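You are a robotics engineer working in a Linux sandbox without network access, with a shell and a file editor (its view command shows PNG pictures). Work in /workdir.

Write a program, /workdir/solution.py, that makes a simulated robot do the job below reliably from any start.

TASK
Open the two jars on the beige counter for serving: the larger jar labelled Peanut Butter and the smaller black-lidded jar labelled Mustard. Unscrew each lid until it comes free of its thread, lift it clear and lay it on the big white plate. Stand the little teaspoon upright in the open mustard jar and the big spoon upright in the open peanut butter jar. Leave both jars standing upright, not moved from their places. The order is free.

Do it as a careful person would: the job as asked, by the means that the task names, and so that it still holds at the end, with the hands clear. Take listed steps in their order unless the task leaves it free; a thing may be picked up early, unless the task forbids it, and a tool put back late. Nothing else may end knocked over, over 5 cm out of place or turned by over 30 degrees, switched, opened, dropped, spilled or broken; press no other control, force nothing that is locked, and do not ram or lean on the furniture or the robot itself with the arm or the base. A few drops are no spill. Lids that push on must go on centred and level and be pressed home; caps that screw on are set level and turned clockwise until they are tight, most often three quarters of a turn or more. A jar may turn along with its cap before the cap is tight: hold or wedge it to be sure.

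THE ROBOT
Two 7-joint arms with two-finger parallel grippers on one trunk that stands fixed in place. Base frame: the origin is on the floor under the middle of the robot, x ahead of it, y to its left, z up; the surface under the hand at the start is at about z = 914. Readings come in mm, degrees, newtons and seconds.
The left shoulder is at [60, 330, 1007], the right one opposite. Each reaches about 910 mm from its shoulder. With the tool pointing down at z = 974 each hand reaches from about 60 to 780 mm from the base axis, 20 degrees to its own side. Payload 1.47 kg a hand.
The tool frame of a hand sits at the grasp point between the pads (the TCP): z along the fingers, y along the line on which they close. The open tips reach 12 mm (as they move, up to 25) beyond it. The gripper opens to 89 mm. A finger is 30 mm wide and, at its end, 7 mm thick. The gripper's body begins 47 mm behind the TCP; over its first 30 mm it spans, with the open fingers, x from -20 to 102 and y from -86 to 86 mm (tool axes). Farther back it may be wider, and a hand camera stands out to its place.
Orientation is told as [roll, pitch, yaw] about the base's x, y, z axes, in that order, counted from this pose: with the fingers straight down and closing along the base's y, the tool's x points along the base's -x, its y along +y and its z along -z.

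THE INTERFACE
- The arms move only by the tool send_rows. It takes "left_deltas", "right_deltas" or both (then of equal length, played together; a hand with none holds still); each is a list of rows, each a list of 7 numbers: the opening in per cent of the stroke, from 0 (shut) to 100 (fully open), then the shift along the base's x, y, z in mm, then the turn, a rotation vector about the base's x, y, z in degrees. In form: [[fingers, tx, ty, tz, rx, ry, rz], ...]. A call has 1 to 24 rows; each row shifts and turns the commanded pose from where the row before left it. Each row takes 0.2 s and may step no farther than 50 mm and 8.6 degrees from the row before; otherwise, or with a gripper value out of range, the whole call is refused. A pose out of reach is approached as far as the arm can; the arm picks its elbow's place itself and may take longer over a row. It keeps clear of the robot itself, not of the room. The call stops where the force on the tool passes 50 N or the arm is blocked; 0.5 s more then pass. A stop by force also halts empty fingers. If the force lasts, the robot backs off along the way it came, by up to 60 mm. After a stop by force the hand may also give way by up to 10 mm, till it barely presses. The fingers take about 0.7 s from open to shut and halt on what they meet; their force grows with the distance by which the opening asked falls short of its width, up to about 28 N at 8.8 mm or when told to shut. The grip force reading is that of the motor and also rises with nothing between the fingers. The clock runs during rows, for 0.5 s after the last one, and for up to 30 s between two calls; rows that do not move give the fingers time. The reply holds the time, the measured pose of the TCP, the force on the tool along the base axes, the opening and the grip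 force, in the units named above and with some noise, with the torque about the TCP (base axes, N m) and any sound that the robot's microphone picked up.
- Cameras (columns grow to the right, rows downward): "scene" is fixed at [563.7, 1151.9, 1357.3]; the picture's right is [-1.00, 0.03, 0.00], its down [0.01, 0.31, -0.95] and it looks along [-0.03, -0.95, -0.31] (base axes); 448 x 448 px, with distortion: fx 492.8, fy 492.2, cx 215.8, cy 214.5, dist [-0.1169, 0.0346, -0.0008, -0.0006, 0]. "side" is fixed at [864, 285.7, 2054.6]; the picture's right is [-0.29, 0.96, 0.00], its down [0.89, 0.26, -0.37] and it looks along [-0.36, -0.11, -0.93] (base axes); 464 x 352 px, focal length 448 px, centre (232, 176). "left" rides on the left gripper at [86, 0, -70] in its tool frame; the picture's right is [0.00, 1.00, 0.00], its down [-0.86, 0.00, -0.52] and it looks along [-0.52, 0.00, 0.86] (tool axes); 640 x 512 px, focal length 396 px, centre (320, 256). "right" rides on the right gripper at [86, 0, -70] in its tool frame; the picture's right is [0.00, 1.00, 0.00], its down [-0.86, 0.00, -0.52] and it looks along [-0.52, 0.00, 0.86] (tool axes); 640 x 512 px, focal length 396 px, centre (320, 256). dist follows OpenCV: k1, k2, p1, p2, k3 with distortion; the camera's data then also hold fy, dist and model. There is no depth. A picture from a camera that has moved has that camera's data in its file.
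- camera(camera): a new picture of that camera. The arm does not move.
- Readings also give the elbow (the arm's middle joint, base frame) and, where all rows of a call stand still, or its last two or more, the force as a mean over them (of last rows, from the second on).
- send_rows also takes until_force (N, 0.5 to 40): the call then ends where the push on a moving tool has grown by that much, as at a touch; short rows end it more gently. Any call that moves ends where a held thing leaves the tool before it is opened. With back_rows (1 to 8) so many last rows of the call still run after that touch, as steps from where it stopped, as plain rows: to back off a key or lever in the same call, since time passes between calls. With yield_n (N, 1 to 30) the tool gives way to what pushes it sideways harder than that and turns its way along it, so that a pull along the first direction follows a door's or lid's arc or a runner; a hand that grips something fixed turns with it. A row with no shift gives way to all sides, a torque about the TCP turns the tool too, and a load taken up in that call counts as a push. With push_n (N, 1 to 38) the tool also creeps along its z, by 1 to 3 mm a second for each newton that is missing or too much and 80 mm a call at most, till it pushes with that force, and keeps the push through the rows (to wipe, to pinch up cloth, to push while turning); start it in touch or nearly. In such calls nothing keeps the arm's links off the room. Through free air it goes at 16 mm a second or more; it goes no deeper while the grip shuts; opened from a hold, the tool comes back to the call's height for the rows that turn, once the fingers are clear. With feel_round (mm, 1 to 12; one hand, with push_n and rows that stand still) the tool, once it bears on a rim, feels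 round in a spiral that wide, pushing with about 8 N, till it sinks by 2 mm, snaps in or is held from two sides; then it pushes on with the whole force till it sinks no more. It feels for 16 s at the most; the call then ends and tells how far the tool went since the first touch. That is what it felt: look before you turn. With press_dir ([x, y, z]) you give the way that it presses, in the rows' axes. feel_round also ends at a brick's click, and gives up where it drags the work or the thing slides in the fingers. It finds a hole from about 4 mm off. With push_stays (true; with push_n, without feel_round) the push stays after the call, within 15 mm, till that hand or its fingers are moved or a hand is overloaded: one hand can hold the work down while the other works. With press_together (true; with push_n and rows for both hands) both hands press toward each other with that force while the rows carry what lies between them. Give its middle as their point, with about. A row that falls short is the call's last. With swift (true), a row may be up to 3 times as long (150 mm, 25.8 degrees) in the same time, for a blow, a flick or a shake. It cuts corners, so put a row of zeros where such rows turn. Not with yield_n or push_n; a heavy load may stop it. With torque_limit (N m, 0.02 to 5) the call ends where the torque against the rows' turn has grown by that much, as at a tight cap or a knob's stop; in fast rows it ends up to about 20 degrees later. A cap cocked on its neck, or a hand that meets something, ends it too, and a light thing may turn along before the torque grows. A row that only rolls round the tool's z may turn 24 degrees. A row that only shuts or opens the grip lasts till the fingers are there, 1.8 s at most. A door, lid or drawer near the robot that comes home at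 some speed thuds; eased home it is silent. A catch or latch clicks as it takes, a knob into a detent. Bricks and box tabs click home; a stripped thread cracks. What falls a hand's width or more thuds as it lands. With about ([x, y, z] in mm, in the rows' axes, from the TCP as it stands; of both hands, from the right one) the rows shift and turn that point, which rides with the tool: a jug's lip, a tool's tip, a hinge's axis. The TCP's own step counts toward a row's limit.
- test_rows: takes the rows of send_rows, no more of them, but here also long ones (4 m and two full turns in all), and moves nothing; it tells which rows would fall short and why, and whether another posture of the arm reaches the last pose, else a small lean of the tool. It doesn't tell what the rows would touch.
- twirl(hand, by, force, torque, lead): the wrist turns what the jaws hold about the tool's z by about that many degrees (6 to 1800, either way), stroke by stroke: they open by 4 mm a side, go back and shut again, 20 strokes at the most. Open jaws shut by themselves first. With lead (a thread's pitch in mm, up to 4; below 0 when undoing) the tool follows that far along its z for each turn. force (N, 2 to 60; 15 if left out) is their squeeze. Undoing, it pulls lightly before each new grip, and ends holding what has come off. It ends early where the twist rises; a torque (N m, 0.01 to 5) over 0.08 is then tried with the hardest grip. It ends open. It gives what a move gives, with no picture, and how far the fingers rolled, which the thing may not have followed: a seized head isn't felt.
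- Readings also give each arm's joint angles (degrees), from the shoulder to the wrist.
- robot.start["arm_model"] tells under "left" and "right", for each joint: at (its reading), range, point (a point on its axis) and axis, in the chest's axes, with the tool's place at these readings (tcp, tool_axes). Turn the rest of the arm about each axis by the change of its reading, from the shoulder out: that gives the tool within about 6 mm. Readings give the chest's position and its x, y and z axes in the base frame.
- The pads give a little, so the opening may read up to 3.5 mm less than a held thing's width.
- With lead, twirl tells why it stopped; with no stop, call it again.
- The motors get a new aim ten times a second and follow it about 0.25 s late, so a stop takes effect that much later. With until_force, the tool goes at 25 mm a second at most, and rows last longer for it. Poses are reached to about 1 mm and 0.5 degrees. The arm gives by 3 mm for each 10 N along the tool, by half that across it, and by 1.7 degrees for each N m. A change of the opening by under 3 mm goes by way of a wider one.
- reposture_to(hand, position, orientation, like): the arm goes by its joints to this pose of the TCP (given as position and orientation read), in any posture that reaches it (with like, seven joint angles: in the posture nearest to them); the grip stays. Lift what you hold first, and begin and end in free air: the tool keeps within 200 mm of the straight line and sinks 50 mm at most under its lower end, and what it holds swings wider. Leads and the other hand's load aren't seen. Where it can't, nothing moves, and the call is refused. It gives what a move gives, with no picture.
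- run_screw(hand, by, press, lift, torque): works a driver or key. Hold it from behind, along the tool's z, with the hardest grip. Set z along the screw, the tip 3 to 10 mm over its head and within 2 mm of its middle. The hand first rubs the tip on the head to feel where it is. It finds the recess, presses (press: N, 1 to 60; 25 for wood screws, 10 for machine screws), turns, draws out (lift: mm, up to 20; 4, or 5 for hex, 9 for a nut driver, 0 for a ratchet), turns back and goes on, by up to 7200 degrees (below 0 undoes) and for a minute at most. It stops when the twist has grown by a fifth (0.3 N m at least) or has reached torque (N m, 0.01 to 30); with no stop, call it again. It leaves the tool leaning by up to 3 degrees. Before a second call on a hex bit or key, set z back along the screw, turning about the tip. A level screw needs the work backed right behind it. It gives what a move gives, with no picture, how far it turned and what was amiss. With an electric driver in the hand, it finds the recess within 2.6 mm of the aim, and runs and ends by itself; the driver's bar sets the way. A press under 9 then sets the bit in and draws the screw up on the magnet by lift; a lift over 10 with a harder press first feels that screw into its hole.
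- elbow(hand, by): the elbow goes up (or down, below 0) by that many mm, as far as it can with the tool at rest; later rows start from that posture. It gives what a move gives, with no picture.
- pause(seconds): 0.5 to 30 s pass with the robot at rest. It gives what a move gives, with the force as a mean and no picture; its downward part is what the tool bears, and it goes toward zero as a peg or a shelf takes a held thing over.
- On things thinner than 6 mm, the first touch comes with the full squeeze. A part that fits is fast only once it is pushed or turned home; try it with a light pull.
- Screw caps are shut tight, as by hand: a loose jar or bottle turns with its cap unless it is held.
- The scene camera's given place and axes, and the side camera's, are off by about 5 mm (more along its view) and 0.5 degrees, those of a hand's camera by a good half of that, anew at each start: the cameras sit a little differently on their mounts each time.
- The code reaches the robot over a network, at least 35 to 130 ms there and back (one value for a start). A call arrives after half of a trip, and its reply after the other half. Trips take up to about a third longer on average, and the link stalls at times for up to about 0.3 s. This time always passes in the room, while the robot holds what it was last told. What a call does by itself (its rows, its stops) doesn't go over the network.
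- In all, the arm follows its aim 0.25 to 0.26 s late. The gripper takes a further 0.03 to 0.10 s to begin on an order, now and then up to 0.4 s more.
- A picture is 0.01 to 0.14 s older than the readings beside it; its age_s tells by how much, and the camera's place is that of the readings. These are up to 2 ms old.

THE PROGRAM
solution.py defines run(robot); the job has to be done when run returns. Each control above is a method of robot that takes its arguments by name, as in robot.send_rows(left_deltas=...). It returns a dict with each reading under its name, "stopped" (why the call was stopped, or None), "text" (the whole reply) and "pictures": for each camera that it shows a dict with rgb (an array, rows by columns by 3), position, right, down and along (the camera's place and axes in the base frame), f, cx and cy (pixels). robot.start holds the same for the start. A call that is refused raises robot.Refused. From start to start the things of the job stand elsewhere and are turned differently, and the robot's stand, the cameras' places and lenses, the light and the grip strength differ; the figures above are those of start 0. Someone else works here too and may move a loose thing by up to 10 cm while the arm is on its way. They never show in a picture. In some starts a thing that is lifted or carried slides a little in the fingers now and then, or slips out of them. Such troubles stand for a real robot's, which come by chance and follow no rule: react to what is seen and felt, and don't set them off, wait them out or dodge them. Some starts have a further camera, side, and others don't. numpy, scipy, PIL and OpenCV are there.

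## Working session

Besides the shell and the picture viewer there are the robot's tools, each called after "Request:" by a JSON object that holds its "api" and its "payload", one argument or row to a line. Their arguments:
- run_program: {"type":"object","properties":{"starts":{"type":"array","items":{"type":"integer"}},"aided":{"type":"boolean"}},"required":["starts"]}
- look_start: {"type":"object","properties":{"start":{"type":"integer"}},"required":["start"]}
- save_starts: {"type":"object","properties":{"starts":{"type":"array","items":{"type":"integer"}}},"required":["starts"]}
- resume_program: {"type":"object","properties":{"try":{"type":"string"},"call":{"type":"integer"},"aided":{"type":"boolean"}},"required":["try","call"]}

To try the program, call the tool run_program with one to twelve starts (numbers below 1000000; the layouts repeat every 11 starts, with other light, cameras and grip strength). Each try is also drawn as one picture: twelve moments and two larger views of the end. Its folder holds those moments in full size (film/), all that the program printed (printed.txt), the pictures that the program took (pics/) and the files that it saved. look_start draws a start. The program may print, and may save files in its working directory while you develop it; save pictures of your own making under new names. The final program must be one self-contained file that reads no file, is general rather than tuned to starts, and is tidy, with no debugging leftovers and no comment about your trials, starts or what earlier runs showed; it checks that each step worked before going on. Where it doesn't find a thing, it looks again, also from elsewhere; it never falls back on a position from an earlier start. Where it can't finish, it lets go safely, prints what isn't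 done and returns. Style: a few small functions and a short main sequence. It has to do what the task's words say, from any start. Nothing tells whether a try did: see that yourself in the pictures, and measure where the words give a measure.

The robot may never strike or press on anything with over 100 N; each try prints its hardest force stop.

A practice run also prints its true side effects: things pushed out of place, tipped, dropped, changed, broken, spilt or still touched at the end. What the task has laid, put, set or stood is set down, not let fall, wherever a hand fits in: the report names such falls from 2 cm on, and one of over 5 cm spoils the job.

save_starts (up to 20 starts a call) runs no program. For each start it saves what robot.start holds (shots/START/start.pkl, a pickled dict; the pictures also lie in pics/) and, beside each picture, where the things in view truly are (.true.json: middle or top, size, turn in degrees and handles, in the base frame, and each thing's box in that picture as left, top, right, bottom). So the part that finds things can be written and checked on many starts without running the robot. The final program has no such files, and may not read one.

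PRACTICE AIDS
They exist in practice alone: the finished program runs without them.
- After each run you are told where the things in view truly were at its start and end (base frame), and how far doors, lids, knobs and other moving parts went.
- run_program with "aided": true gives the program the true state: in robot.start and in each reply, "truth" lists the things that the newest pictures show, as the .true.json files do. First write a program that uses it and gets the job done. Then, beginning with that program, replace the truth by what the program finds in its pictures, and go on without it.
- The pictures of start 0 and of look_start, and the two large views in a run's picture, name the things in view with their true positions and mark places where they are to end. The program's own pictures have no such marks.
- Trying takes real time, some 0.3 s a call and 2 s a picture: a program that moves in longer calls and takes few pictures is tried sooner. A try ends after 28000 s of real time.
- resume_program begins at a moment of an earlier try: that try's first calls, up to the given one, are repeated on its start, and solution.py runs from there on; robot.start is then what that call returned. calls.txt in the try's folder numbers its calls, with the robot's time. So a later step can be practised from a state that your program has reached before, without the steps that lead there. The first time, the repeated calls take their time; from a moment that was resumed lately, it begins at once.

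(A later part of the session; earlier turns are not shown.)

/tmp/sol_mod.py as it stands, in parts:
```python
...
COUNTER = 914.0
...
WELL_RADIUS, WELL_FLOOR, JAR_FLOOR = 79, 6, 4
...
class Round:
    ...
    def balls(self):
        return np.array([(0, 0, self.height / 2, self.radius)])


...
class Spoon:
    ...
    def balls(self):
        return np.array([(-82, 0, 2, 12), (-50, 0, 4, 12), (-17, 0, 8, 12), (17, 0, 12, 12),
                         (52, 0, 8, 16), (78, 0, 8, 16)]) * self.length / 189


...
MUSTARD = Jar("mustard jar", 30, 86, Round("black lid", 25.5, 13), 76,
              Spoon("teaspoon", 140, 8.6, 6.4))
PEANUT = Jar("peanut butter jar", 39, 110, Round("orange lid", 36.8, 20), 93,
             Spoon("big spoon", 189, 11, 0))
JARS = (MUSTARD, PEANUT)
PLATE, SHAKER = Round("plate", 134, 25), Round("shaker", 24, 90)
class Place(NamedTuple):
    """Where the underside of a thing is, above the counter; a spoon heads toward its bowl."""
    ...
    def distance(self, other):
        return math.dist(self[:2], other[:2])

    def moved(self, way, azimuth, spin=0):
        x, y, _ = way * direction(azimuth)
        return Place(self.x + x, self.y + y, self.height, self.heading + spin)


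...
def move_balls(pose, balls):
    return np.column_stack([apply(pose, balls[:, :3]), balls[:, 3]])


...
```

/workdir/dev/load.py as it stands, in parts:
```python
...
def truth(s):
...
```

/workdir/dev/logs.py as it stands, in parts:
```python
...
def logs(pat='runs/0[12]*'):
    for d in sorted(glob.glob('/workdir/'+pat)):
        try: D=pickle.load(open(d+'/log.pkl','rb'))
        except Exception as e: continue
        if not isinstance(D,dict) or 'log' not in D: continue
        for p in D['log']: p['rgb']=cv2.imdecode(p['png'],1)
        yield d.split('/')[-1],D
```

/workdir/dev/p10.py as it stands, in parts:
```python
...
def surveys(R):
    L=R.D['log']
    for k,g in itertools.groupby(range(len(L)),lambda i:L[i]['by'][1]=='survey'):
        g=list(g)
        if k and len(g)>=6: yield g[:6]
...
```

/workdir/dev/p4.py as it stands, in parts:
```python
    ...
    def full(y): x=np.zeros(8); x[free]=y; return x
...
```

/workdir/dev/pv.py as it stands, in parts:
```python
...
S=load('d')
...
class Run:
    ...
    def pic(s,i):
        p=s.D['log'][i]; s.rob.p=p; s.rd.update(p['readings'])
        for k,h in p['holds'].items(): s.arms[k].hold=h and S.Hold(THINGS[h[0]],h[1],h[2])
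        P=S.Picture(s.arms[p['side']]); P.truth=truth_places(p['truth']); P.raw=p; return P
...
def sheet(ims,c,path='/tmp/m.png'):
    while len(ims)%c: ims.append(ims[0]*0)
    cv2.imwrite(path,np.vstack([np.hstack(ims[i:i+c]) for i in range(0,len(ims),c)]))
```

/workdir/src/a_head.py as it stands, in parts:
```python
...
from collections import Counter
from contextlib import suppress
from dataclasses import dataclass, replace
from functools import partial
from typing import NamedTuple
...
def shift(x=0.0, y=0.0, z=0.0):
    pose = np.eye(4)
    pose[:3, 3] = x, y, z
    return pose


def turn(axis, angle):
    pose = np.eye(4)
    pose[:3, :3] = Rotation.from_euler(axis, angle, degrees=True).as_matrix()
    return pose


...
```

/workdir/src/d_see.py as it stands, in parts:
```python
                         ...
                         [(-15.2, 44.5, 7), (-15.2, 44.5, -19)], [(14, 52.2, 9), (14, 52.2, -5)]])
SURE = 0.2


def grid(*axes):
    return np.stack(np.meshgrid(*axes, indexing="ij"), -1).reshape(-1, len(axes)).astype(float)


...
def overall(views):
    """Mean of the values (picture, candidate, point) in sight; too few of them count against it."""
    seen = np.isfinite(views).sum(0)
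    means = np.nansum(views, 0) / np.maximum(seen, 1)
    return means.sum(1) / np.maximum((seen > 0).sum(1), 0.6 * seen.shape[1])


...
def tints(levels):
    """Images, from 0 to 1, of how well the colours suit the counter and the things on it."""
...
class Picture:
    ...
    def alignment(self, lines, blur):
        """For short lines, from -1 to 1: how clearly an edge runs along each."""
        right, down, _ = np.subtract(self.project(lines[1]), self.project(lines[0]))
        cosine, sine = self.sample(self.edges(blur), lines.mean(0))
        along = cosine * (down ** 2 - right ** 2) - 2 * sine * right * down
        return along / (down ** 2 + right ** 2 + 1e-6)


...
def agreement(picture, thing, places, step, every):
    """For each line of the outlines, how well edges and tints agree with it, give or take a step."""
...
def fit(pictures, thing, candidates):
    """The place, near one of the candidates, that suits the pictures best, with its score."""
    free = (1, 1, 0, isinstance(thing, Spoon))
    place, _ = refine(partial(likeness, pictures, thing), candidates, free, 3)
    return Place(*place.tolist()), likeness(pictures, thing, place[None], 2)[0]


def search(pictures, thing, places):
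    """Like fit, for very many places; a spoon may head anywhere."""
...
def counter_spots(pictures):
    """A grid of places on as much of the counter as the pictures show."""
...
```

```bash
cd /workdir && cat dev/build.sh dev/pv.py dev/p10.py dev/p2.py dev/aided.py dev/trace.py dev/st0.py; ls runs | tail -40
```

```text
#!/bin/bash
# build.sh UPTO_LETTER [extra files...]  -> solution.py
u=$1; shift
out=/workdir/solution.py; : > $out
for f in /workdir/src/*.py; do b=$(basename $f); [[ ! "${b:0:1}" > "$u" ]] && cat $f >> $out; done
for f in "$@"; do cat $f >> $out; done
python -m py_compile $out
# offline perception harness
import sys,time; sys.path.insert(0,'/workdir/dev')
from logs import *
from load import load
S=load('d')
ns=dict(S.__dict__); exec(open('/workdir/dev/aided.py').read(),ns); truth_places=ns['truth_places']
THINGS={t.name:t for j in S.JARS for t in(j,j.lid,j.spoon)}; THINGS.update(plate=S.PLATE,shaker=S.SHAKER)
class Rob:
    def __init__(s,D): s.start=D['model']; s.p=None
    def camera(s,camera): return {'pictures':{camera:s.p}}
    def pause(s,seconds): return {}
class Run:
    def __init__(s,D):
        s.D=D; s.rob=Rob(D); s.rd=dict(D['log'][0]['readings'])
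        s.arms={k:S.Arm(s.rob,k,s.rd) for k in('left','right')}
        s.arms['left'].other=s.arms['right']; s.arms['right'].other=s.arms['left']
    def pic(s,i):
        p=s.D['log'][i]; s.rob.p=p; s.rd.update(p['readings'])
        for k,h in p['holds'].items(): s.arms[k].hold=h and S.Hold(THINGS[h[0]],h[1],h[2])
        P=S.Picture(s.arms[p['side']]); P.truth=truth_places(p['truth']); P.raw=p; return P
def px(P,th,pl):
    L=S.outline(th,np.array([pl],float),P.position)
    return np.stack([np.stack(P.project(l)[:2],-1)[0] for l in L],1)
def draw(P,items,gamma=.7):
    im=(255*(P.raw['rgb'][...,::-1]/255.)**gamma).astype(np.uint8).copy()
    m=np.isfinite(P.free_depth); im[m]=im[m]*.7+np.array([60,0,0])
    for th,pl,col in items:
        for a in px(P,th,pl):
            if np.abs(a).max()<3000: cv2.line(im,tuple((a[0]*16).round().astype(int)),tuple(((a[0]*.4+a[1]*.6)*16).round().astype(int)),col,1,cv2.LINE_AA,4)
    return im
def zoom(P,items,n=600,pad=40):
    q=px(P,*items[0][:2]).reshape(-1,2); lo,hi=q.min(0),q.max(0); size=(hi-lo).max()+pad; lo=(lo+hi)/2-size/2; k=n/size
    im=cv2.warpAffine((255*(P.raw['rgb'][...,::-1]/255.)**.7).astype(np.uint8),np.array([[k,0,-lo[0]*k],[0,k,-lo[1]*k]]),(n,n),flags=cv2.INTER_CUBIC)
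    for th,pl,col in items:
        for a in px(P,th,pl):
            a=(a-lo)*k*16
            if np.abs(a).max()<1e6: cv2.line(im,tuple((a[0]*.8+a[1]*.2).round().astype(int)),tuple((a[0]*.2+a[1]*.8).round().astype(int)),col,1,cv2.LINE_AA,4)
    return im
def seen(P,th,pl): return np.isfinite(P.alignment(S.outline(th,np.array([pl],float),P.position),1.)).mean()
def sheet(ims,c,path='/tmp/m.png'):
    while len(ims)%c: ims.append(ims[0]*0)
    cv2.imwrite(path,np.vstack([np.hstack(ims[i:i+c]) for i in range(0,len(ims),c)]))
# surveys: true and false scores
from pv import *
import itertools
np.set_printoptions(suppress=True,linewidth=200)
def surveys(R):
    L=R.D['log']
    for k,g in itertools.groupby(range(len(L)),lambda i:L[i]['by'][1]=='survey'):
        g=list(g)
        if k and len(g)>=6: yield g[:6]
ORDER=[S.PLATE,S.MUSTARD.lid,S.PEANUT.lid,*S.JARS,S.SHAKER,S.MUSTARD.spoon,S.PEANUT.spoon]
if __name__=='__main__':
  for name,D in logs(sys.argv[1]):
    R=Run(D); sv=list(surveys(R))
    for g in sv[:3]+sv[3:][-1:]:
        Ps=[R.pic(i) for i in g]; T={}
        for P in Ps: T.update(P.truth)
        t0=time.time(); row=[]
        F,SC=S.find_all(Ps,ORDER)
        for th in ORDER:
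            f=F[th]; t=T.get(th); d=f.distance(t) if t else -1; sc=SC.get(th,9.99)
            bad=d>8 or t and (abs(t.height-f.height)>10 or isinstance(th,S.Spoon) and abs((f.heading-t.heading+180)%360-180)>5)
            row.append(f"{th.name[:5]} {sc:.2f} {'%2.0f'%d if t else '--'}{'!' if bad else ' '}")
        print('%-12s%3d'%(name,g[0]),'|'.join(row),f'{time.time()-t0:.0f}s',flush=True)
from pv import *
from collections import defaultdict
np.set_printoptions(suppress=True,linewidth=200)
def target(P):
    by=P.raw['by']; a=P.raw['side']; r=P.raw['readings']; xy=np.array(r[a+'_position'][:2])
    def nearest(ths): 
        ths=[t for t in ths if t in P.truth]
        return min(ths,key=lambda t:np.hypot(*(np.array(P.truth[t][:2])-xy))) if ths else None
    lids=[j.lid for j in S.JARS]; sp=[j.spoon for j in S.JARS]
    if by[0]=='unscrew': return nearest([l for l in lids if l in P.truth and P.truth[l].height>50])
    if by[0]=='lay_lid': return nearest([S.PLATE])
    if by[0] in('put_down','pick_up'): return nearest(lids if 'lay_lid' in by else lids+sp)
    if by[0]=='look_down' and by[1]=='take_spoon':
        xy=P.position[:2]+P.matrix[2,:2]*320; return nearest(S.JARS)
if __name__=='__main__':
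  out=[]; res=defaultdict(list); rng=np.random.default_rng(0)
  for name,D in logs(sys.argv[1]):
    R=Run(D)
    for i,p in enumerate(D['log']):
        if p['by'][1]=='survey' and i>1: continue
        P=R.pic(i); th=target(P)
        if th is None: continue
        t=P.truth[th]; sp=isinstance(th,S.Spoon)
        c=S.grid(range(-24,25,3),range(-24,25,3),[0],range(-20,21,4) if sp else [0])+t+rng.uniform(-4,4,4)*(1,1,0,sp)
        f,sc=S.fit([P],th,c)
        e=np.array(f)-t; pose=R.arms[p['side']].pose
        u=S.direction(t.heading)[:2] if sp else -pose[:2,0]/np.linalg.norm(pose[:2,0])
        el=np.array([e[:2]@u,e[:2]@(-u[1],u[0]),e[3]*sp])
        # best score with the thing 60 mm and more away
        fs=max(S.fit([P],th,c+(*(S.direction(a)[:2]*(75+getattr(th,'length',0)/3)),0,0))[1] for a in rng.uniform(0,360,1))
        key=(th.name,'' if sp else p['by'][0]); res[key].append((*el,sc,fs))
        if np.abs(el).max()>3 or sc<.3 and th!=S.PLATE: print(name,i,key,el.round(1),round(sc,2)); out.append(zoom(P,[(th,t,(0,255,0)),(th,f,(255,0,255))],400)); cv2.putText(out[-1],f'{name} {i}',(3,14),0,.5,(0,0,255))
  for k,v in sorted(res.items()):
    v=np.array(v); print('%-36s'%str(k),len(v),'mean',v.mean(0)[:4].round(2),'std',v.std(0)[:3].round(2),'max',np.abs(v[:,:3]).max(0).round(1),'minscore',v[:,3].min().round(2),'false',v[:,4].max().round(2))
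  if out: sheet(out[:16],4)
# ---- practice only: the true state stands in for the pictures
import pickle
LOG=[]
def truth_places(truth):
    out={}
    for t in truth:
        n=t['name']; c=t['centre']
        if n=='lid':
            jar=MUSTARD if max(t['size'])<60 else PEANUT
            h=c[2]-COUNTER-jar.lid.height/2
            if h<130: out[jar.lid]=Place(c[0],c[1],jar.lid_seat if h>40 else 6 if h>3 else 0)
        elif n in('spoon','teaspoon'):
            if abs(t['tilt']-90)>45 and COUNTER<c[2]<COUNTER+40: out[(PEANUT if n=='spoon' else MUSTARD).spoon]=Place(c[0],c[1],0,t['yaw'])
        else:
            k={'dinner plate':PLATE,'salt shaker':SHAKER,MUSTARD.name:MUSTARD,PEANUT.name:PEANUT}.get(n)
            if k: out[k]=Place(*c[:2])
    return out
def take_picture(arm):
    import inspect
    arm.rest()
    o=arm.robot.camera(camera=arm.side); p=dict(o['pictures'][arm.side]); p['truth']=o['truth']
    p['by']=[f.function for f in inspect.stack()[1:4]]; p['side']=arm.side
    p['readings']={k:v for k,v in arm.readings.items() if k.startswith(('left_','right_','time'))}
    p['holds']={a.side:a.hold and (a.hold.thing.name,a.hold.grip,a.hold.width) for a in(arm,arm.other)}
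    q=dict(p); q['png']=cv2.imencode('.png',q.pop('rgb'))[1]; LOG.append(q)
    pickle.dump({'model':{k:arm.robot.start[k] for k in('arm_model','chest position')},'log':LOG},open('log.pkl','wb'))
    return p
def find_all(pictures,loose):
    out={}
    for p in pictures: out.update(truth_places(p['truth']))
    return {k:v for k,v in out.items() if k in loose or k in (*JARS,PLATE,SHAKER)}
def find_near(picture,thing,place):
    p=truth_places(picture['truth']).get(thing)
    pass
    if p and p.distance(place)>3: print('   MOVED',thing.name,place,p)
    if p and p.distance(place)>15: return None
    return p and (p if isinstance(thing,Spoon) else p._replace(heading=place.heading))
def spoon_truth(picture,spoon): return [t for t in picture['truth'] if t['name']==('spoon' if spoon.length>150 else 'teaspoon')]
def find_grip(picture,arm):
    sp=arm.hold.thing; grip=arm.hold.grip
    for t in spoon_truth(picture,sp): print('   in hand off',(apply(np.linalg.inv(arm.pose),np.array([t['centre']]))[0]-apply(np.linalg.inv(grip),np.array([[0,0,.05*sp.length]]))[0]).round(1),'tilt',t['tilt'])
    return grip
def is_standing(picture,jar,place):
    t=spoon_truth(picture,jar.spoon)
    return bool(t) and abs(t[0]['tilt']-90)<35
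# ---- practice only: tracing
import time, os
def _short(v):
    if isinstance(v,Plan): return f'<{v.arm.side} {np.round(v.choice).tolist()} merit {v.merit:.1f}>'+(_short(v.partner) if v.partner else '')
    if isinstance(v,(Round,Spoon)): return v.name
    if isinstance(v,Hold): return 'hold '+v.thing.name
    if isinstance(v,Place): return str(np.round(v).tolist())
    if isinstance(v,Arm): return v.side
    if isinstance(v,str): return v
    if isinstance(v,(tuple,list)) and v and isinstance(v[0],Plan): return ' '.join(map(_short,v[:2]))
    return ''
_RD={}
def _wrap(name):
    f=globals()[name]
    def g(*a,**k):
        t=time.process_time()
        try: r=f(*a,**k)
        except Exception as e:
            print(f"[{_RD['r']['time']:.0f}] {name} {' '.join(map(_short,a))} !! {e!r}",flush=True); raise
        arm=[x for x in a if isinstance(x,Arm)]
        print(f"[{_RD['r']['time']:.0f}] {name} {' '.join(filter(None,map(_short,a)))} -> {_short(r)} cpu {time.process_time()-t:.1f}",(f"z {arm[0].pose[2,3]:.1f} gap {arm[0].gap}" if arm else ''),flush=True); return r
    globals()[name]=g
for _n in 'plan_unscrewing take_lid stand_spoon pick_up put_down'.split(): _wrap(_n)
_send=Arm.send
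def _send2(self,rows,**k):
    s=_send(self,rows,**k)
    if s and 'as much as was asked' not in s: print('   STOP',self.side,s,self.reading('position'))
    if 0 and abs(sum(r[6] for r in rows))>40 and self.opening==0 and np.abs(self.reading('moment')).max()>.25: print('   stroke M',self.reading('moment'),'F',self.reading('wrist_force'),'gap',self.gap,[(t['name'][:4],t['yaw'],t['centre']) for t in self.readings.get('truth',[]) if t['name'][:3] in('lid','mus','pea') and math.dist(t['centre'][:2],self.pose[:2,3])<40])
    return s
Arm.send=_send2
_swing=Arm.swing
def _swing2(self,q):
    try: _swing(self,q)
    except self.robot.Refused as e: print('   REFUSED',self.side); raise
    if np.abs(self.joints-q).max()>16: print('   swing off',self.side,q.round(),(self.joints-q).round())
Arm.swing=_swing2
_init=Scene.__init__
def _init2(self,robot):
    if 'arm_model' not in robot.start: robot.start.update(ST0)
    _init(self,robot); _RD['r']=self.arms[0].readings
Scene.__init__=_init2
_st=swing_through
def swing_through(arm,a,b):
    _st(arm,a,b)
    if b[3]>=FOLDED and np.abs(arm.joints-b).max()>8: print('   folded',arm.side,a.round(),b.round(),'off',(arm.joints-b).round())
_ptj=plans_to_jar
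def plans_to_jar(scene,jar,arm):
    r=_ptj(scene,jar,arm)
    if arm.hold and r and r[0].merit<-8: print('   to jar',_short(r[0]),r[0].joints[0].round(),r[0].joints[-1].round())
    return r
ST0={'arm_model': {'left': {'at': [54.41, -23.51, -9.83, 79.68, -4.68, 123.44, -137.21], 'range': [[-175.0, 175.0], [-116.0, 118.0], [-175.0, 175.0], [-3.0, 181.0], [-175.0, 175.0], [-95.0, 178.0], [-175.0, 175.0]], 'point': [[60.0, 330.0, 0.0], [60.0, 330.0, 0.0], [-8.0, 425.1, 268.7], [26.9, 391.7, 289.3], [209.7, 231.1, 542.5], [209.7, 231.1, 542.5], [265.4, 179.5, 445.5]], 'axis': [[0.0, 0.0, -1.0], [0.8132, 0.582, 0.0], [0.2322, -0.3244, -0.917], [0.7101, 0.7008, -0.0681], [-0.6123, 0.5669, -0.5511], [0.6794, 0.7338, 0.0], [0.0, 0.0, 1.0]], 'slides': [False, False, False, False, False, False, False], 'tcp': [265.4, 179.5, 295.7], 'tool_axes': [[-1.0, 0.0001, 0.0], [0.0001, 1.0, 0.0], [0.0, 0.0, -1.0]]}, 'right': {'at': [38.86, -13.7, 4.27, 82.51, 1.14, 111.08, -136.49], 'range': [[-175.0, 175.0], [-116.0, 118.0], [-175.0, 175.0], [-3.0, 181.0], [-175.0, 175.0], [-95.0, 178.0], [-175.0, 175.0]], 'point': [[60.0, -330.0, 0.0], [60.0, -330.0, 0.0], [6.0, -373.5, 284.7], [43.1, -338.6, 297.1], [253.9, -137.2, 492.9], [253.9, -137.2, 492.9], [309.1, -84.9, 396.0]], 'axis': [[0.0, 0.0, 1.0], [-0.6274, 0.7787, 0.0], [-0.1844, -0.1486, 0.9716], [-0.682, 0.7312, -0.0176], [0.6777, 0.6408, 0.3607], [-0.6873, 0.7264, 0.001], [0.0001, 0.0015, -1.0]], 'slides': [False, False, False, False, False, False, False], 'tcp': [309.2, -84.6, 246.2], 'tool_axes': [[-1.0, 0.0016, -0.0001], [0.0016, 1.0, 0.0015], [0.0001, 0.0015, -1.0]]}}, 'chest position': [-0.1, 0.0, 1007.0]}
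023_start0
023_start11
023_start13
023_start14
023_start15
023_start17
023_start2
023_start3
023_start4
023_start6
023_start8
023_start9
024_start0
024_start1
024_start10
024_start2
024_start3
024_start4
024_start5
024_start6
024_start7
024_start8
024_start9
025_start5
026_start5
027_start5
028_start5
029_start5
030_start5
031_start5
032_start5
033_start5
034_start5
035_start5
036_start5
037_start5
038_start0
038_start1
038_start5
038_start9
```

```bash
cd /workdir && export OMP_NUM_THREADS=1 OPENBLAS_NUM_THREADS=1 && cat dev/logs.py dev/load.py && cat > dev/p15.py <<'EOF'
from pv import *
out=[]
for name,D in logs(sys.argv[1]):
    R=Run(D)
    for i,p in enumerate(D['log']):
        if p['by'][0]=='stand_spoon':
            im=p['rgb'][...,::-1].copy(); cv2.putText(im,f'{name} {i}',(3,20),0,.7,(0,0,255),2)
            out.append(cv2.resize(im,None,fx=.7,fy=.7,interpolation=cv2.INTER_AREA))
            print(name,i,[(t['name'],t['centre'],t['tilt'],t['yaw']) for t in p['truth'] if 'spoon' in t['name'] and abs(t['tilt']-90)<40])
sheet(out[:12],4)
EOF
cd dev && python p15.py 'runs/038*'
```

```text
import pickle,glob,cv2,numpy as np
def logs(pat='runs/0[12]*'):
    for d in sorted(glob.glob('/workdir/'+pat)):
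        try: D=pickle.load(open(d+'/log.pkl','rb'))
        except Exception as e: continue
        if not isinstance(D,dict) or 'log' not in D: continue
        for p in D['log']: p['rgb']=cv2.imdecode(p['png'],1)
        yield d.split('/')[-1],D
import glob,sys,pickle,json,types
def load(upto='z'):
    src=''.join(open(f).read() for f in sorted(glob.glob('/workdir/src/*.py')) if f.split('/')[-1][0]<=upto)
    m=types.ModuleType('sol_mod'); sys.modules['sol_mod']=m
    import linecache; linecache.cache['sol_mod.py']=(len(src),None,src.splitlines(True),'sol_mod.py')
    exec(compile(src,'sol_mod.py','exec'),m.__dict__)
    return m
def truth(s):
    th={}
    for f in glob.glob(f'/workdir/shots/{s}/pics/*.true.json'):
        for t in json.load(open(f))['things']:
            n=t['name']
            if n=='lid': n='black lid' if t['size'][0]<60 else 'orange lid'
            th[n]=t
    return th
038_start0 16 [('teaspoon', [420.0, -152.0, 985.0], 74, 163.0)]
038_start0 19 [('teaspoon', [420.0, -152.0, 985.0], 74, 163.0), ('spoon', [513.0, 121.0, 1011.0], 81, 74.0)]
038_start1 16 [('teaspoon', [423.0, -229.0, 981.0], 68, 113.0)]
038_start1 62 [('teaspoon', [423.0, -229.0, 981.0], 68, 113.0), ('spoon', [660.0, 324.0, 1011.0], 83, -100.0)]
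038_start5 67 [('teaspoon', [455.0, -324.0, 981.0], 75, -91.0)]
038_start5 73 [('teaspoon', [455.0, -324.0, 981.0], 75, -91.0), ('spoon', [539.0, 306.0, 1011.0], 82, -104.0)]
038_start9 16 [('teaspoon', [589.0, -332.0, 985.0], 74, 105.0)]
038_start9 19 [('teaspoon', [589.0, -332.0, 985.0], 74, 105.0), ('spoon', [361.0, -19.0, 1011.0], 81, 61.0)]
```

View /tmp/m.png

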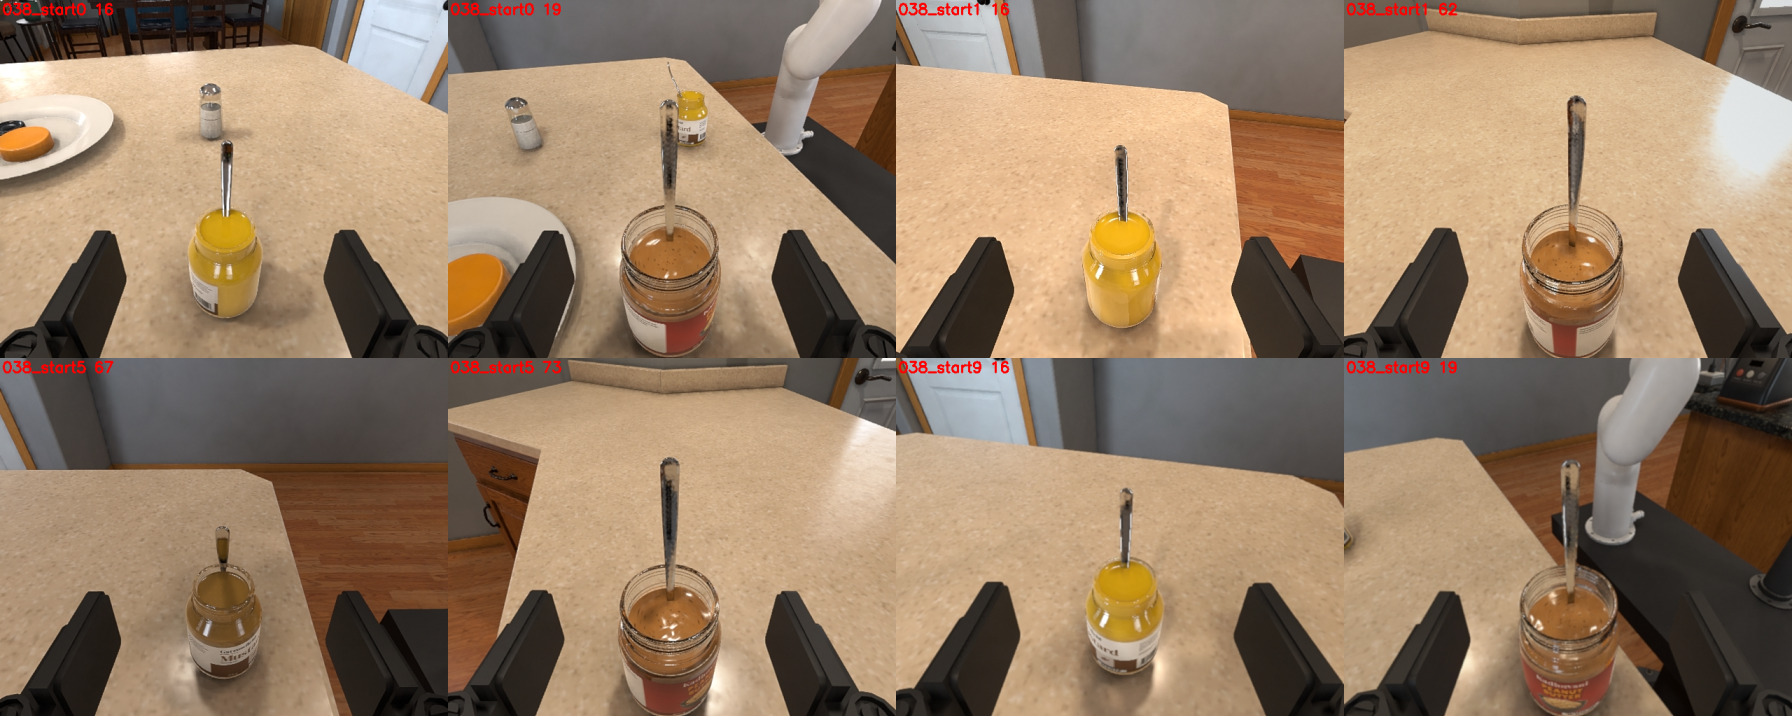

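```bash
cd /workdir && cp src/d_see.py /tmp/d_see_old.py && python - <<'EOF'
s=open('src/d_see.py').read()
i=s.index('def find_all(')
s=s[:i]+'''def search_area(thing, spots, found):
    """Those spots that no found thing takes up, at the heights at which a thing may be there."""
    def beyond(x, y, distance):
        return np.hypot(spots[:, 0] - x, spots[:, 1] - y) > distance

    for other, place in found.items():
        if other != PLATE or thing in (*JARS, SHAKER):
            for x, y, _, radius in move_balls(place.frame, other.balls()):
                spots = spots[beyond(x, y, radius + 8)]
    if PLATE in found:
        from_middle = np.hypot(*(spots[:, :2] - found[PLATE][:2]).T)
        spots = spots + np.outer(from_middle < WELL_RADIUS + 15, (0, 0, WELL_FLOOR, 0))
    seated = [spots * (1, 1, 0, 0) + (0, 0, jar.lid_seat, 0) for jar in JARS if jar.lid == thing]
    return np.vstack([spots, *seated])


def find_all(pictures, wanted):
    """The places of those wanted things that show; of look-alikes the clearest is taken first."""
    spots, found = counter_spots(pictures), {}
    for kind, least in KINDS:
        while missing := [thing for thing in kind if thing in wanted and thing not in found]:
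            fits = {thing: search(pictures, thing, search_area(thing, spots, found))
                    for thing in missing}
            thing = max(fits, key=lambda thing: fits[thing][1])
            place, score = fits[thing]
            if DEBUG is not None: DEBUG.update({t: (*f, score >= least and t == thing) for t, f in fits.items()})
            if score < least:
                break
            found[thing] = place
            found |= {jar: Place(*place[:2]) for jar in JARS
                      if (thing, place.height) == (jar.lid, jar.lid_seat)}
    return found


def find_near(picture, thing, place):
    """The exact place of a thing that should be at about this one, or None if it is not there."""
    headings = range(-20, 21, 4) if isinstance(thing, Spoon) else [0]
    around = grid(range(-24, 25, 3), range(-24, 25, 3), [0], headings)
    found, score = fit([picture], thing, around + place)
    least = next(least for kind, least in KINDS if thing in kind)
    return found if score > least and found.distance(place) < 15 else None


def standing_score(pictures, jar, place):
    rim = [place.moved(jar.lid.radius - 9, azimuth)[:2] for azimuth in range(0, 360, 10)]
    rim = np.column_stack([rim, np.full(len(rim), COUNTER + jar.height)])
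    ways = grid(np.linspace(-0.5, 0.5, 21), np.linspace(-0.5, 0.5, 21), [1])
    marks = np.linspace(8, jar.spoon.length - jar.height - 8, 13)
    bars = (rim[:, None, None] + ways[:, None] * marks[:, None]).reshape(-1, len(marks), 3)
    lines = np.stack([bars[:, :-1], bars[:, 1:]])
    views = np.array([picture.alignment(lines, 1.5) for picture in pictures])
    return views
DEBUG = None
'''
s=s.replace('SURE = 0.2\n','''# Things that look alike, in the order in which they are sought, with the least score that counts.
KINDS = (((PLATE,), 0.1), ((MUSTARD.lid, PEANUT.lid), 0.3), (JARS, 0.17),
         ((MUSTARD.spoon, PEANUT.spoon), 0.28), ((SHAKER,), 0.28))
''')
open('src/d_see.py','w').write(s)
EOF
cat > dev/p16.py <<'EOF'
from pv import *
from p10 import surveys
def sc(Ps,jar,pl):
    v=S.standing_score(Ps,jar,pl)
    n=np.isfinite(v).mean(2).max(1)>.5
    a=S.overall(v).max()
    h=np.minimum(S.overall(v[...,:6]),S.overall(v[...,6:])).max()
    return f'{a:.2f} {h:.2f} n{n.sum()}'
def st(P,jar): return [t for t in P.raw['truth'] if t['name']==('spoon' if jar.spoon.length>150 else 'teaspoon') and abs(t['tilt']-90)<40]
for name,D in logs(sys.argv[1]):
    R=Run(D)
    for i,p in enumerate(D['log']):
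        if p['by'][0]=='stand_spoon':
            P=R.pic(i); xy=p['readings'][p['side']+'_position'][:2]
            jar=min([j for j in S.JARS if j in P.truth],key=lambda j:P.truth[j].distance(xy)); pl=P.truth[jar]
            az=np.degrees(np.arctan2(*(np.array(pl[:2])-xy)[::-1]))
            print(name,i,jar.name[:4],'side',sc([P],jar,pl),'  off',[sc([P],jar,pl.moved(60,az+a)) for a in(-90,90)])
    sv=list(surveys(R))
    for g in sv[1:3]+sv[3:][-1:]:
        Ps=[R.pic(i) for i in g]; T={}
        for P in Ps: T.update(P.truth)
        for jar in S.JARS: print(name,g[0],jar.name[:4],'survey','STANDS' if any(st(P,jar) for P in Ps) else 'empty ',sc(Ps,jar,T[jar]))
EOF
cd dev; export OMP_NUM_THREADS=1 OPENBLAS_NUM_THREADS=1; (python p16.py 'runs/038*' > /tmp/a.txt &  python p16.py 'runs/024*' > /tmp/b.txt; wait); cat /tmp/a.txt /tmp/b.txt | sort -k4,5 -s
```

```text
024_start2 19 pean side 0.31 0.30 n1   off ['0.26 0.23 n1', '0.24 0.22 n1']
024_start2 16 must side 0.32 0.27 n1   off ['0.07 0.07 n1', '0.16 0.16 n1']
038_start0 19 pean side 0.33 0.31 n1   off ['0.24 0.22 n1', '0.24 0.18 n1']
024_start10 30 pean side 0.33 0.30 n1   off ['0.23 0.21 n1', '0.16 0.16 n1']
024_start0 19 pean side 0.34 0.33 n1   off ['0.25 0.25 n1', '0.31 0.28 n1']
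024_start7 30 pean side 0.34 0.33 n1   off ['0.24 0.21 n1', '0.25 0.20 n1']
024_start10 27 must side 0.35 0.34 n1   off ['0.28 0.20 n1', '0.03 0.03 n1']
024_start5 54 pean side 0.35 0.32 n1   off ['0.18 0.16 n1', '0.23 0.22 n1']
024_start7 24 must side 0.35 0.33 n1   off ['0.34 0.27 n1', '0.11 0.05 n1']
038_start9 19 pean side 0.37 0.37 n1   off ['0.45 0.40 n1', '0.19 0.14 n1']
024_start1 16 must side 0.37 0.36 n1   off ['0.18 0.16 n1', '0.03 0.03 n1']
024_start0 16 must side 0.39 0.38 n1   off ['0.12 0.04 n1', '0.05 0.03 n1']
024_start8 35 pean side 0.39 0.38 n1   off ['0.23 0.20 n1', '0.18 0.17 n1']
024_start3 16 must side 0.40 0.40 n1   off ['0.04 0.03 n1', '0.29 0.28 n1']
038_start5 73 pean side 0.41 0.40 n1   off ['0.24 0.22 n1', '0.24 0.23 n1']
038_start9 16 must side 0.42 0.41 n1   off ['0.07 0.04 n1', '0.08 0.06 n1']
024_start9 35 pean side 0.42 0.40 n1   off ['0.39 0.29 n1', '0.16 0.15 n1']
024_start4 16 must side 0.43 0.43 n1   off ['0.07 0.04 n1', '0.38 0.34 n1']
024_start5 24 must side 0.44 0.42 n1   off ['0.35 0.33 n1', '0.05 0.03 n1']
024_start6 16 must side 0.45 0.45 n1   off ['0.05 0.03 n1', '0.05 0.05 n1']
024_start9 32 must side 0.45 0.43 n1   off ['0.07 0.05 n1', '0.12 0.05 n1']
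038_start1 62 pean side 0.46 0.44 n1   off ['0.22 0.17 n1', '0.20 0.18 n1']
038_start5 67 must side 0.47 0.43 n1   off ['0.32 0.26 n1', '0.05 0.03 n1']
024_start1 22 pean side 0.47 0.46 n1   off ['0.25 0.20 n1', '0.18 0.15 n1']
024_start3 19 pean side 0.47 0.46 n1   off ['0.28 0.24 n1', '0.20 0.20 n1']
038_start0 16 must side 0.48 0.47 n1   off ['0.13 0.09 n1', '0.08 0.06 n1']
038_start1 16 must side 0.48 0.43 n1   off ['0.12 0.03 n1', '0.03 0.03 n1']
024_start4 19 pean side 0.50 0.50 n1   off ['0.24 0.21 n1', '0.25 0.21 n1']
024_start8 24 must side 0.50 0.47 n1   off ['0.03 0.03 n1', '0.31 0.29 n1']
024_start6 19 pean side 0.56 0.55 n1   off ['0.27 0.26 n1', '0.14 0.12 n1']
038_start0 20 must survey STANDS 0.30 0.27 n2
038_start0 20 pean survey STANDS 0.29 0.29 n3
038_start1 19 must survey STANDS 0.33 0.25 n2
038_start1 27 must survey STANDS 0.32 0.27 n2
038_start1 63 must survey STANDS 0.31 0.29 n2
038_start1 63 pean survey STANDS 0.35 0.32 n4
038_start5 74 must survey STANDS 0.45 0.44 n2
038_start5 74 pean survey STANDS 0.31 0.28 n4
038_start9 20 must survey STANDS 0.21 0.18 n3
038_start9 20 pean survey STANDS 0.44 0.41 n1
024_start0 20 must survey STANDS 0.28 0.24 n2
024_start0 20 pean survey STANDS 0.26 0.22 n4
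024_start1 23 must survey STANDS 0.35 0.31 n2
024_start1 23 pean survey STANDS 0.38 0.31 n4
024_start10 31 must survey STANDS 0.31 0.28 n2
024_start10 31 pean survey STANDS 0.26 0.23 n2
024_start2 20 must survey STANDS 0.38 0.34 n2
024_start2 20 pean survey STANDS 0.31 0.29 n2
024_start3 20 must survey STANDS 0.30 0.28 n4
024_start3 20 pean survey STANDS 0.27 0.23 n3
024_start4 20 must survey STANDS 0.33 0.29 n4
024_start4 20 pean survey STANDS 0.28 0.21 n4
024_start5 30 must survey STANDS 0.34 0.32 n2
024_start5 55 must survey STANDS 0.44 0.42 n2
024_start5 55 pean survey STANDS 0.30 0.26 n4
024_start6 20 must survey STANDS 0.42 0.36 n2
024_start6 20 pean survey STANDS 0.26 0.24 n3
024_start7 31 must survey STANDS 0.45 0.44 n1
024_start7 31 pean survey STANDS 0.36 0.34 n2
024_start8 27 must survey STANDS 0.27 0.26 n3
024_start8 36 must survey STANDS 0.26 0.25 n3
024_start8 36 pean survey STANDS 0.22 0.21 n4
024_start9 36 must survey STANDS 0.26 0.26 n3
024_start9 36 pean survey STANDS 0.45 0.43 n1
038_start1 19 pean survey empty  0.35 0.34 n4
038_start1 27 pean survey empty  0.33 0.33 n4
038_start5 16 must survey empty  0.24 0.21 n2
038_start5 16 pean survey empty  0.33 0.29 n4
038_start5 24 must survey empty  0.28 0.24 n2
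038_start5 24 pean survey empty  0.32 0.27 n4
024_start10 16 must survey empty  0.32 0.31 n2
024_start10 16 pean survey empty  0.20 0.19 n2
024_start5 16 must survey empty  0.25 0.23 n2
024_start5 16 pean survey empty  0.33 0.25 n4
024_start5 30 pean survey empty  0.30 0.24 n4
024_start7 16 must survey empty  0.42 0.41 n1
024_start7 16 pean survey empty  0.38 0.37 n2
024_start8 16 must survey empty  0.20 0.19 n3
024_start8 16 pean survey empty  0.19 0.11 n4
024_start8 27 pean survey empty  0.17 0.10 n4
024_start9 16 must survey empty  0.24 0.21 n3
024_start9 16 pean survey empty  0.46 0.46 n1
024_start9 24 must survey empty  0.25 0.21 n3
024_start9 24 pean survey empty  0.46 0.45 n1
```

```bash
cd /workdir && python - <<'EOF'
s=open('src/d_see.py').read()
i=s.index('def standing_score(')
s=s[:i]+'''def standing_score(picture, jar, place):
    """Whether a picture from the side shows a spoon's handle rising from a jar's mouth.

    The view is turned so that the upright plane behind the mouth takes the counter's part.
    """
    azimuth = np.angle(complex(*(place[:2] - picture.position[:2])), deg=True)
    behind = place.moved(jar.lid.radius, azimuth)._replace(heading=azimuth)
    plane = behind.frame @ turn("y", -90) @ shift(z=-COUNTER)
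    view = copy(picture)
    view.matrix = picture.matrix @ plane[:3, :3]
    view.position = (picture.position - plane[:3, 3]) @ plane[:3, :3]
    places = grid(jar.spoon.length / 2 + np.arange(-20, 25, 2), range(-16, 17), [0],
                  range(156, 205, 2))
    handle = agreement(view, jar.spoon, places, 1.5, 1)[None, :, :16]
    q=np.min([overall(handle[..., side::2]) for side in (0, 1)], 0)
    k=q.argmax()
    return q[k], places[k]-(jar.spoon.length/2,0,0,180), np.nanmean(handle[0,k,:4])
DEBUG = None
'''
open('src/d_see.py','w').write(s)
s=open('src/a_head.py').read()
s=s.replace('from contextlib import suppress\n','from contextlib import suppress\nfrom copy import copy\n')
open('src/a_head.py','w').write(s)
EOF
cat > dev/p16.py <<'EOF'
from pv import *
def sc(P,jar,pl,full=False):
    a,p,e=S.standing_score(P,jar,pl)
    return f'{a:.2f} end {e:.2f}'+(f' {p[[0,1,3]]}' if full else '')
for name,D in logs(sys.argv[1]):
    R=Run(D)
    for i,p in enumerate(D['log']):
        if p['by'][0]=='stand_spoon':
            P=R.pic(i); xy=p['readings'][p['side']+'_position'][:2]
            jar=min([j for j in S.JARS if j in P.truth],key=lambda j:P.truth[j].distance(xy)); pl=P.truth[jar]
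            az=np.degrees(np.arctan2(*(np.array(pl[:2])-xy)[::-1]))
            print('%-14s'%name,i,jar.name[:4],'side',sc(P,jar,pl,1),'  off',[sc(P,jar,pl.moved(d,az+a)) for a in(-90,90) for d in (55,90)])
EOF
cd dev; export OMP_NUM_THREADS=1 OPENBLAS_NUM_THREADS=1; (python p16.py 'runs/038*' > /tmp/a.txt &  python p16.py 'runs/024*' > /tmp/b.txt; wait); cat /tmp/a.txt /tmp/b.txt | sort -k5,5 -s
```

```text
024_start2     16 must side 0.18 end 0.58 [18.  1. -4.]   off ['0.01 end 0.02', '0.11 end 0.23', '0.15 end 0.37', '0.08 end 0.00']
024_start7     30 pean side 0.22 end 0.48 [18. 11.  2.]   off ['0.09 end 0.35', '0.08 end nan', '0.15 end 0.31', '0.19 end 0.55']
024_start2     19 pean side 0.27 end 0.37 [-10. -13.   0.]   off ['0.06 end 0.12', '0.08 end nan', '0.14 end 0.42', '0.16 end 0.42']
024_start10    30 pean side 0.31 end 0.22 [-20.  -3.   2.]   off ['0.14 end 0.33', '0.06 end 0.32', '0.10 end 0.34', '0.15 end 0.00']
024_start7     24 must side 0.34 end 0.47 [22.  6.  2.]   off ['0.13 end 0.46', '0.07 end 0.28', '0.09 end 0.37', '0.06 end 0.22']
024_start9     35 pean side 0.34 end 0.46 [24. -9. -2.]   off ['0.08 end 0.28', '0.05 end 0.03', '0.13 end 0.57', '0.14 end 0.58']
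038_start9     19 pean side 0.35 end 0.41 [ 24. -10.  -2.]   off ['0.08 end 0.27', '0.05 end 0.05', '0.13 end 0.57', '0.14 end 0.58']
024_start9     32 must side 0.37 end 0.52 [-12. -13. -20.]   off ['0.18 end 0.55', '0.12 end 0.50', '0.01 end 0.04', '0.01 end 0.01']
038_start0     19 pean side 0.38 end 0.53 [ 16.  10. -16.]   off ['0.22 end 0.58', '0.09 end 0.23', '0.28 end 0.51', '0.28 end 0.50']
024_start5     54 pean side 0.38 end 0.58 [ 2. -1.  0.]   off ['0.13 end 0.42', '0.11 end 0.28', '0.16 end 0.45', '0.14 end 0.03']
038_start5     67 must side 0.39 end 0.32 [-20.  -4.   6.]   off ['0.01 end 0.08', '0.04 end nan', '0.14 end 0.60', '0.01 end 0.07']
024_start0     19 pean side 0.40 end 0.30 [-6.  2.  2.]   off ['0.22 end 0.57', '0.06 end 0.21', '0.28 end 0.49', '0.29 end 0.49']
024_start5     24 must side 0.46 end 0.36 [-6. -2.  0.]   off ['0.02 end 0.03', '0.05 end 0.16', '0.08 end 0.43', '0.01 end 0.08']
024_start6     16 must side 0.47 end 0.44 [6. 2. 2.]   off ['0.01 end 0.01', '0.02 end 0.08', '0.01 end 0.02', '0.09 end 0.41']
024_start0     16 must side 0.49 end 0.40 [-10.   6.  -6.]   off ['0.01 end 0.06', '0.03 end 0.27', '0.01 end 0.05', '0.01 end 0.04']
024_start8     35 pean side 0.49 end 0.50 [ 6.  0. -2.]   off ['0.07 end -0.07', '0.19 end 0.14', '0.23 end 0.57', '0.30 end 0.63']
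038_start9     16 must side 0.54 end 0.54 [4. 0. 0.]   off ['0.11 end 0.50', '0.12 end 0.50', '0.01 end 0.04', '0.01 end 0.05']
024_start10    27 must side 0.55 end 0.53 [ 2. -5.  6.]   off ['0.01 end 0.04', '0.02 end 0.14', '0.01 end 0.03', '0.01 end 0.06']
024_start1     16 must side 0.56 end 0.55 [-2.  0.  2.]   off ['0.06 end 0.39', '0.14 end 0.49', '0.01 end 0.01', '0.01 end 0.08']
024_start3     16 must side 0.57 end 0.57 [2. 0. 0.]   off ['0.01 end 0.06', '0.09 end 0.43', '0.26 end 0.56', '0.23 end 0.43']
024_start8     24 must side 0.58 end 0.53 [ 6.  2. -2.]   off ['0.01 end 0.03', '0.01 end 0.04', '0.15 end 0.43', '0.17 end 0.49']
038_start0     16 must side 0.59 end 0.46 [ 0. -2.  2.]   off ['0.01 end 0.02', '0.01 end 0.03', '0.11 end 0.50', '0.12 end 0.25']
038_start5     73 pean side 0.59 end 0.59 [6. 0. 0.]   off ['0.01 end 0.02', '0.01 end 0.06', '0.06 end 0.03', '0.17 end 0.39']
024_start4     19 pean side 0.59 end 0.42 [4. 0. 0.]   off ['0.12 end 0.53', '0.05 end nan', '0.23 end 0.50', '0.16 end 0.47']
038_start1     62 pean side 0.60 end 0.57 [ 4. -1.  0.]   off ['0.12 end 0.42', '0.13 end 0.50', '0.00 end 0.02', '0.00 end nan']
024_start3     19 pean side 0.60 end 0.58 [6. 0. 0.]   off ['0.02 end 0.03', '0.04 end 0.23', '0.08 end 0.29', '0.15 end 0.25']
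038_start1     16 must side 0.61 end 0.58 [-2. -2.  2.]   off ['0.00 end 0.02', '0.14 end 0.49', '0.01 end 0.01', '0.01 end 0.07']
024_start6     19 pean side 0.61 end 0.56 [ 6.  0. -2.]   off ['0.08 end 0.00', '0.05 end 0.01', '0.00 end 0.01', '0.00 end nan']
024_start1     22 pean side 0.62 end 0.56 [ 4. -1.  0.]   off ['0.13 end 0.43', '0.11 end 0.27', '0.01 end 0.02', '0.00 end nan']
024_start4     16 must side 0.62 end 0.57 [-2.  2. -2.]   off ['0.12 end 0.29', '0.12 end 0.57', '0.25 end 0.55', '0.34 end 0.53']sol_mod.py:862: RuntimeWarning: Mean of empty slice
  return q[k], places[k]-(jar.spoon.length/2,0,0,180), np.nanmean(handle[0,k,:4])
sol_mod.py:862: RuntimeWarning: Mean of empty slice
  return q[k], places[k]-(jar.spoon.length/2,0,0,180), np.nanmean(handle[0,k,:4])
```

```bash
cd /workdir/dev; export OMP_NUM_THREADS=1 OPENBLAS_NUM_THREADS=1; cat > p17.py <<'EOF'
from pv import *
out=[]
for a in sys.argv[1:]:
    r,i=a.split(':')
    for name,D in logs('runs/'+r):
        R=Run(D); P=R.pic(int(i))
        im=P.raw['rgb'][...,::-1]; t=np.uint8(255*P.tints[S.SHAKER])[...,None].repeat(3,2)
        out+= [np.vstack([im[20:420,170:470],t[20:420,170:470]])]
sheet(out,6)
EOF
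python p17.py 024_start2:16 024_start7:30 024_start2:19 024_start10:30 024_start7:24 024_start9:35
```

```text
(no output)
```

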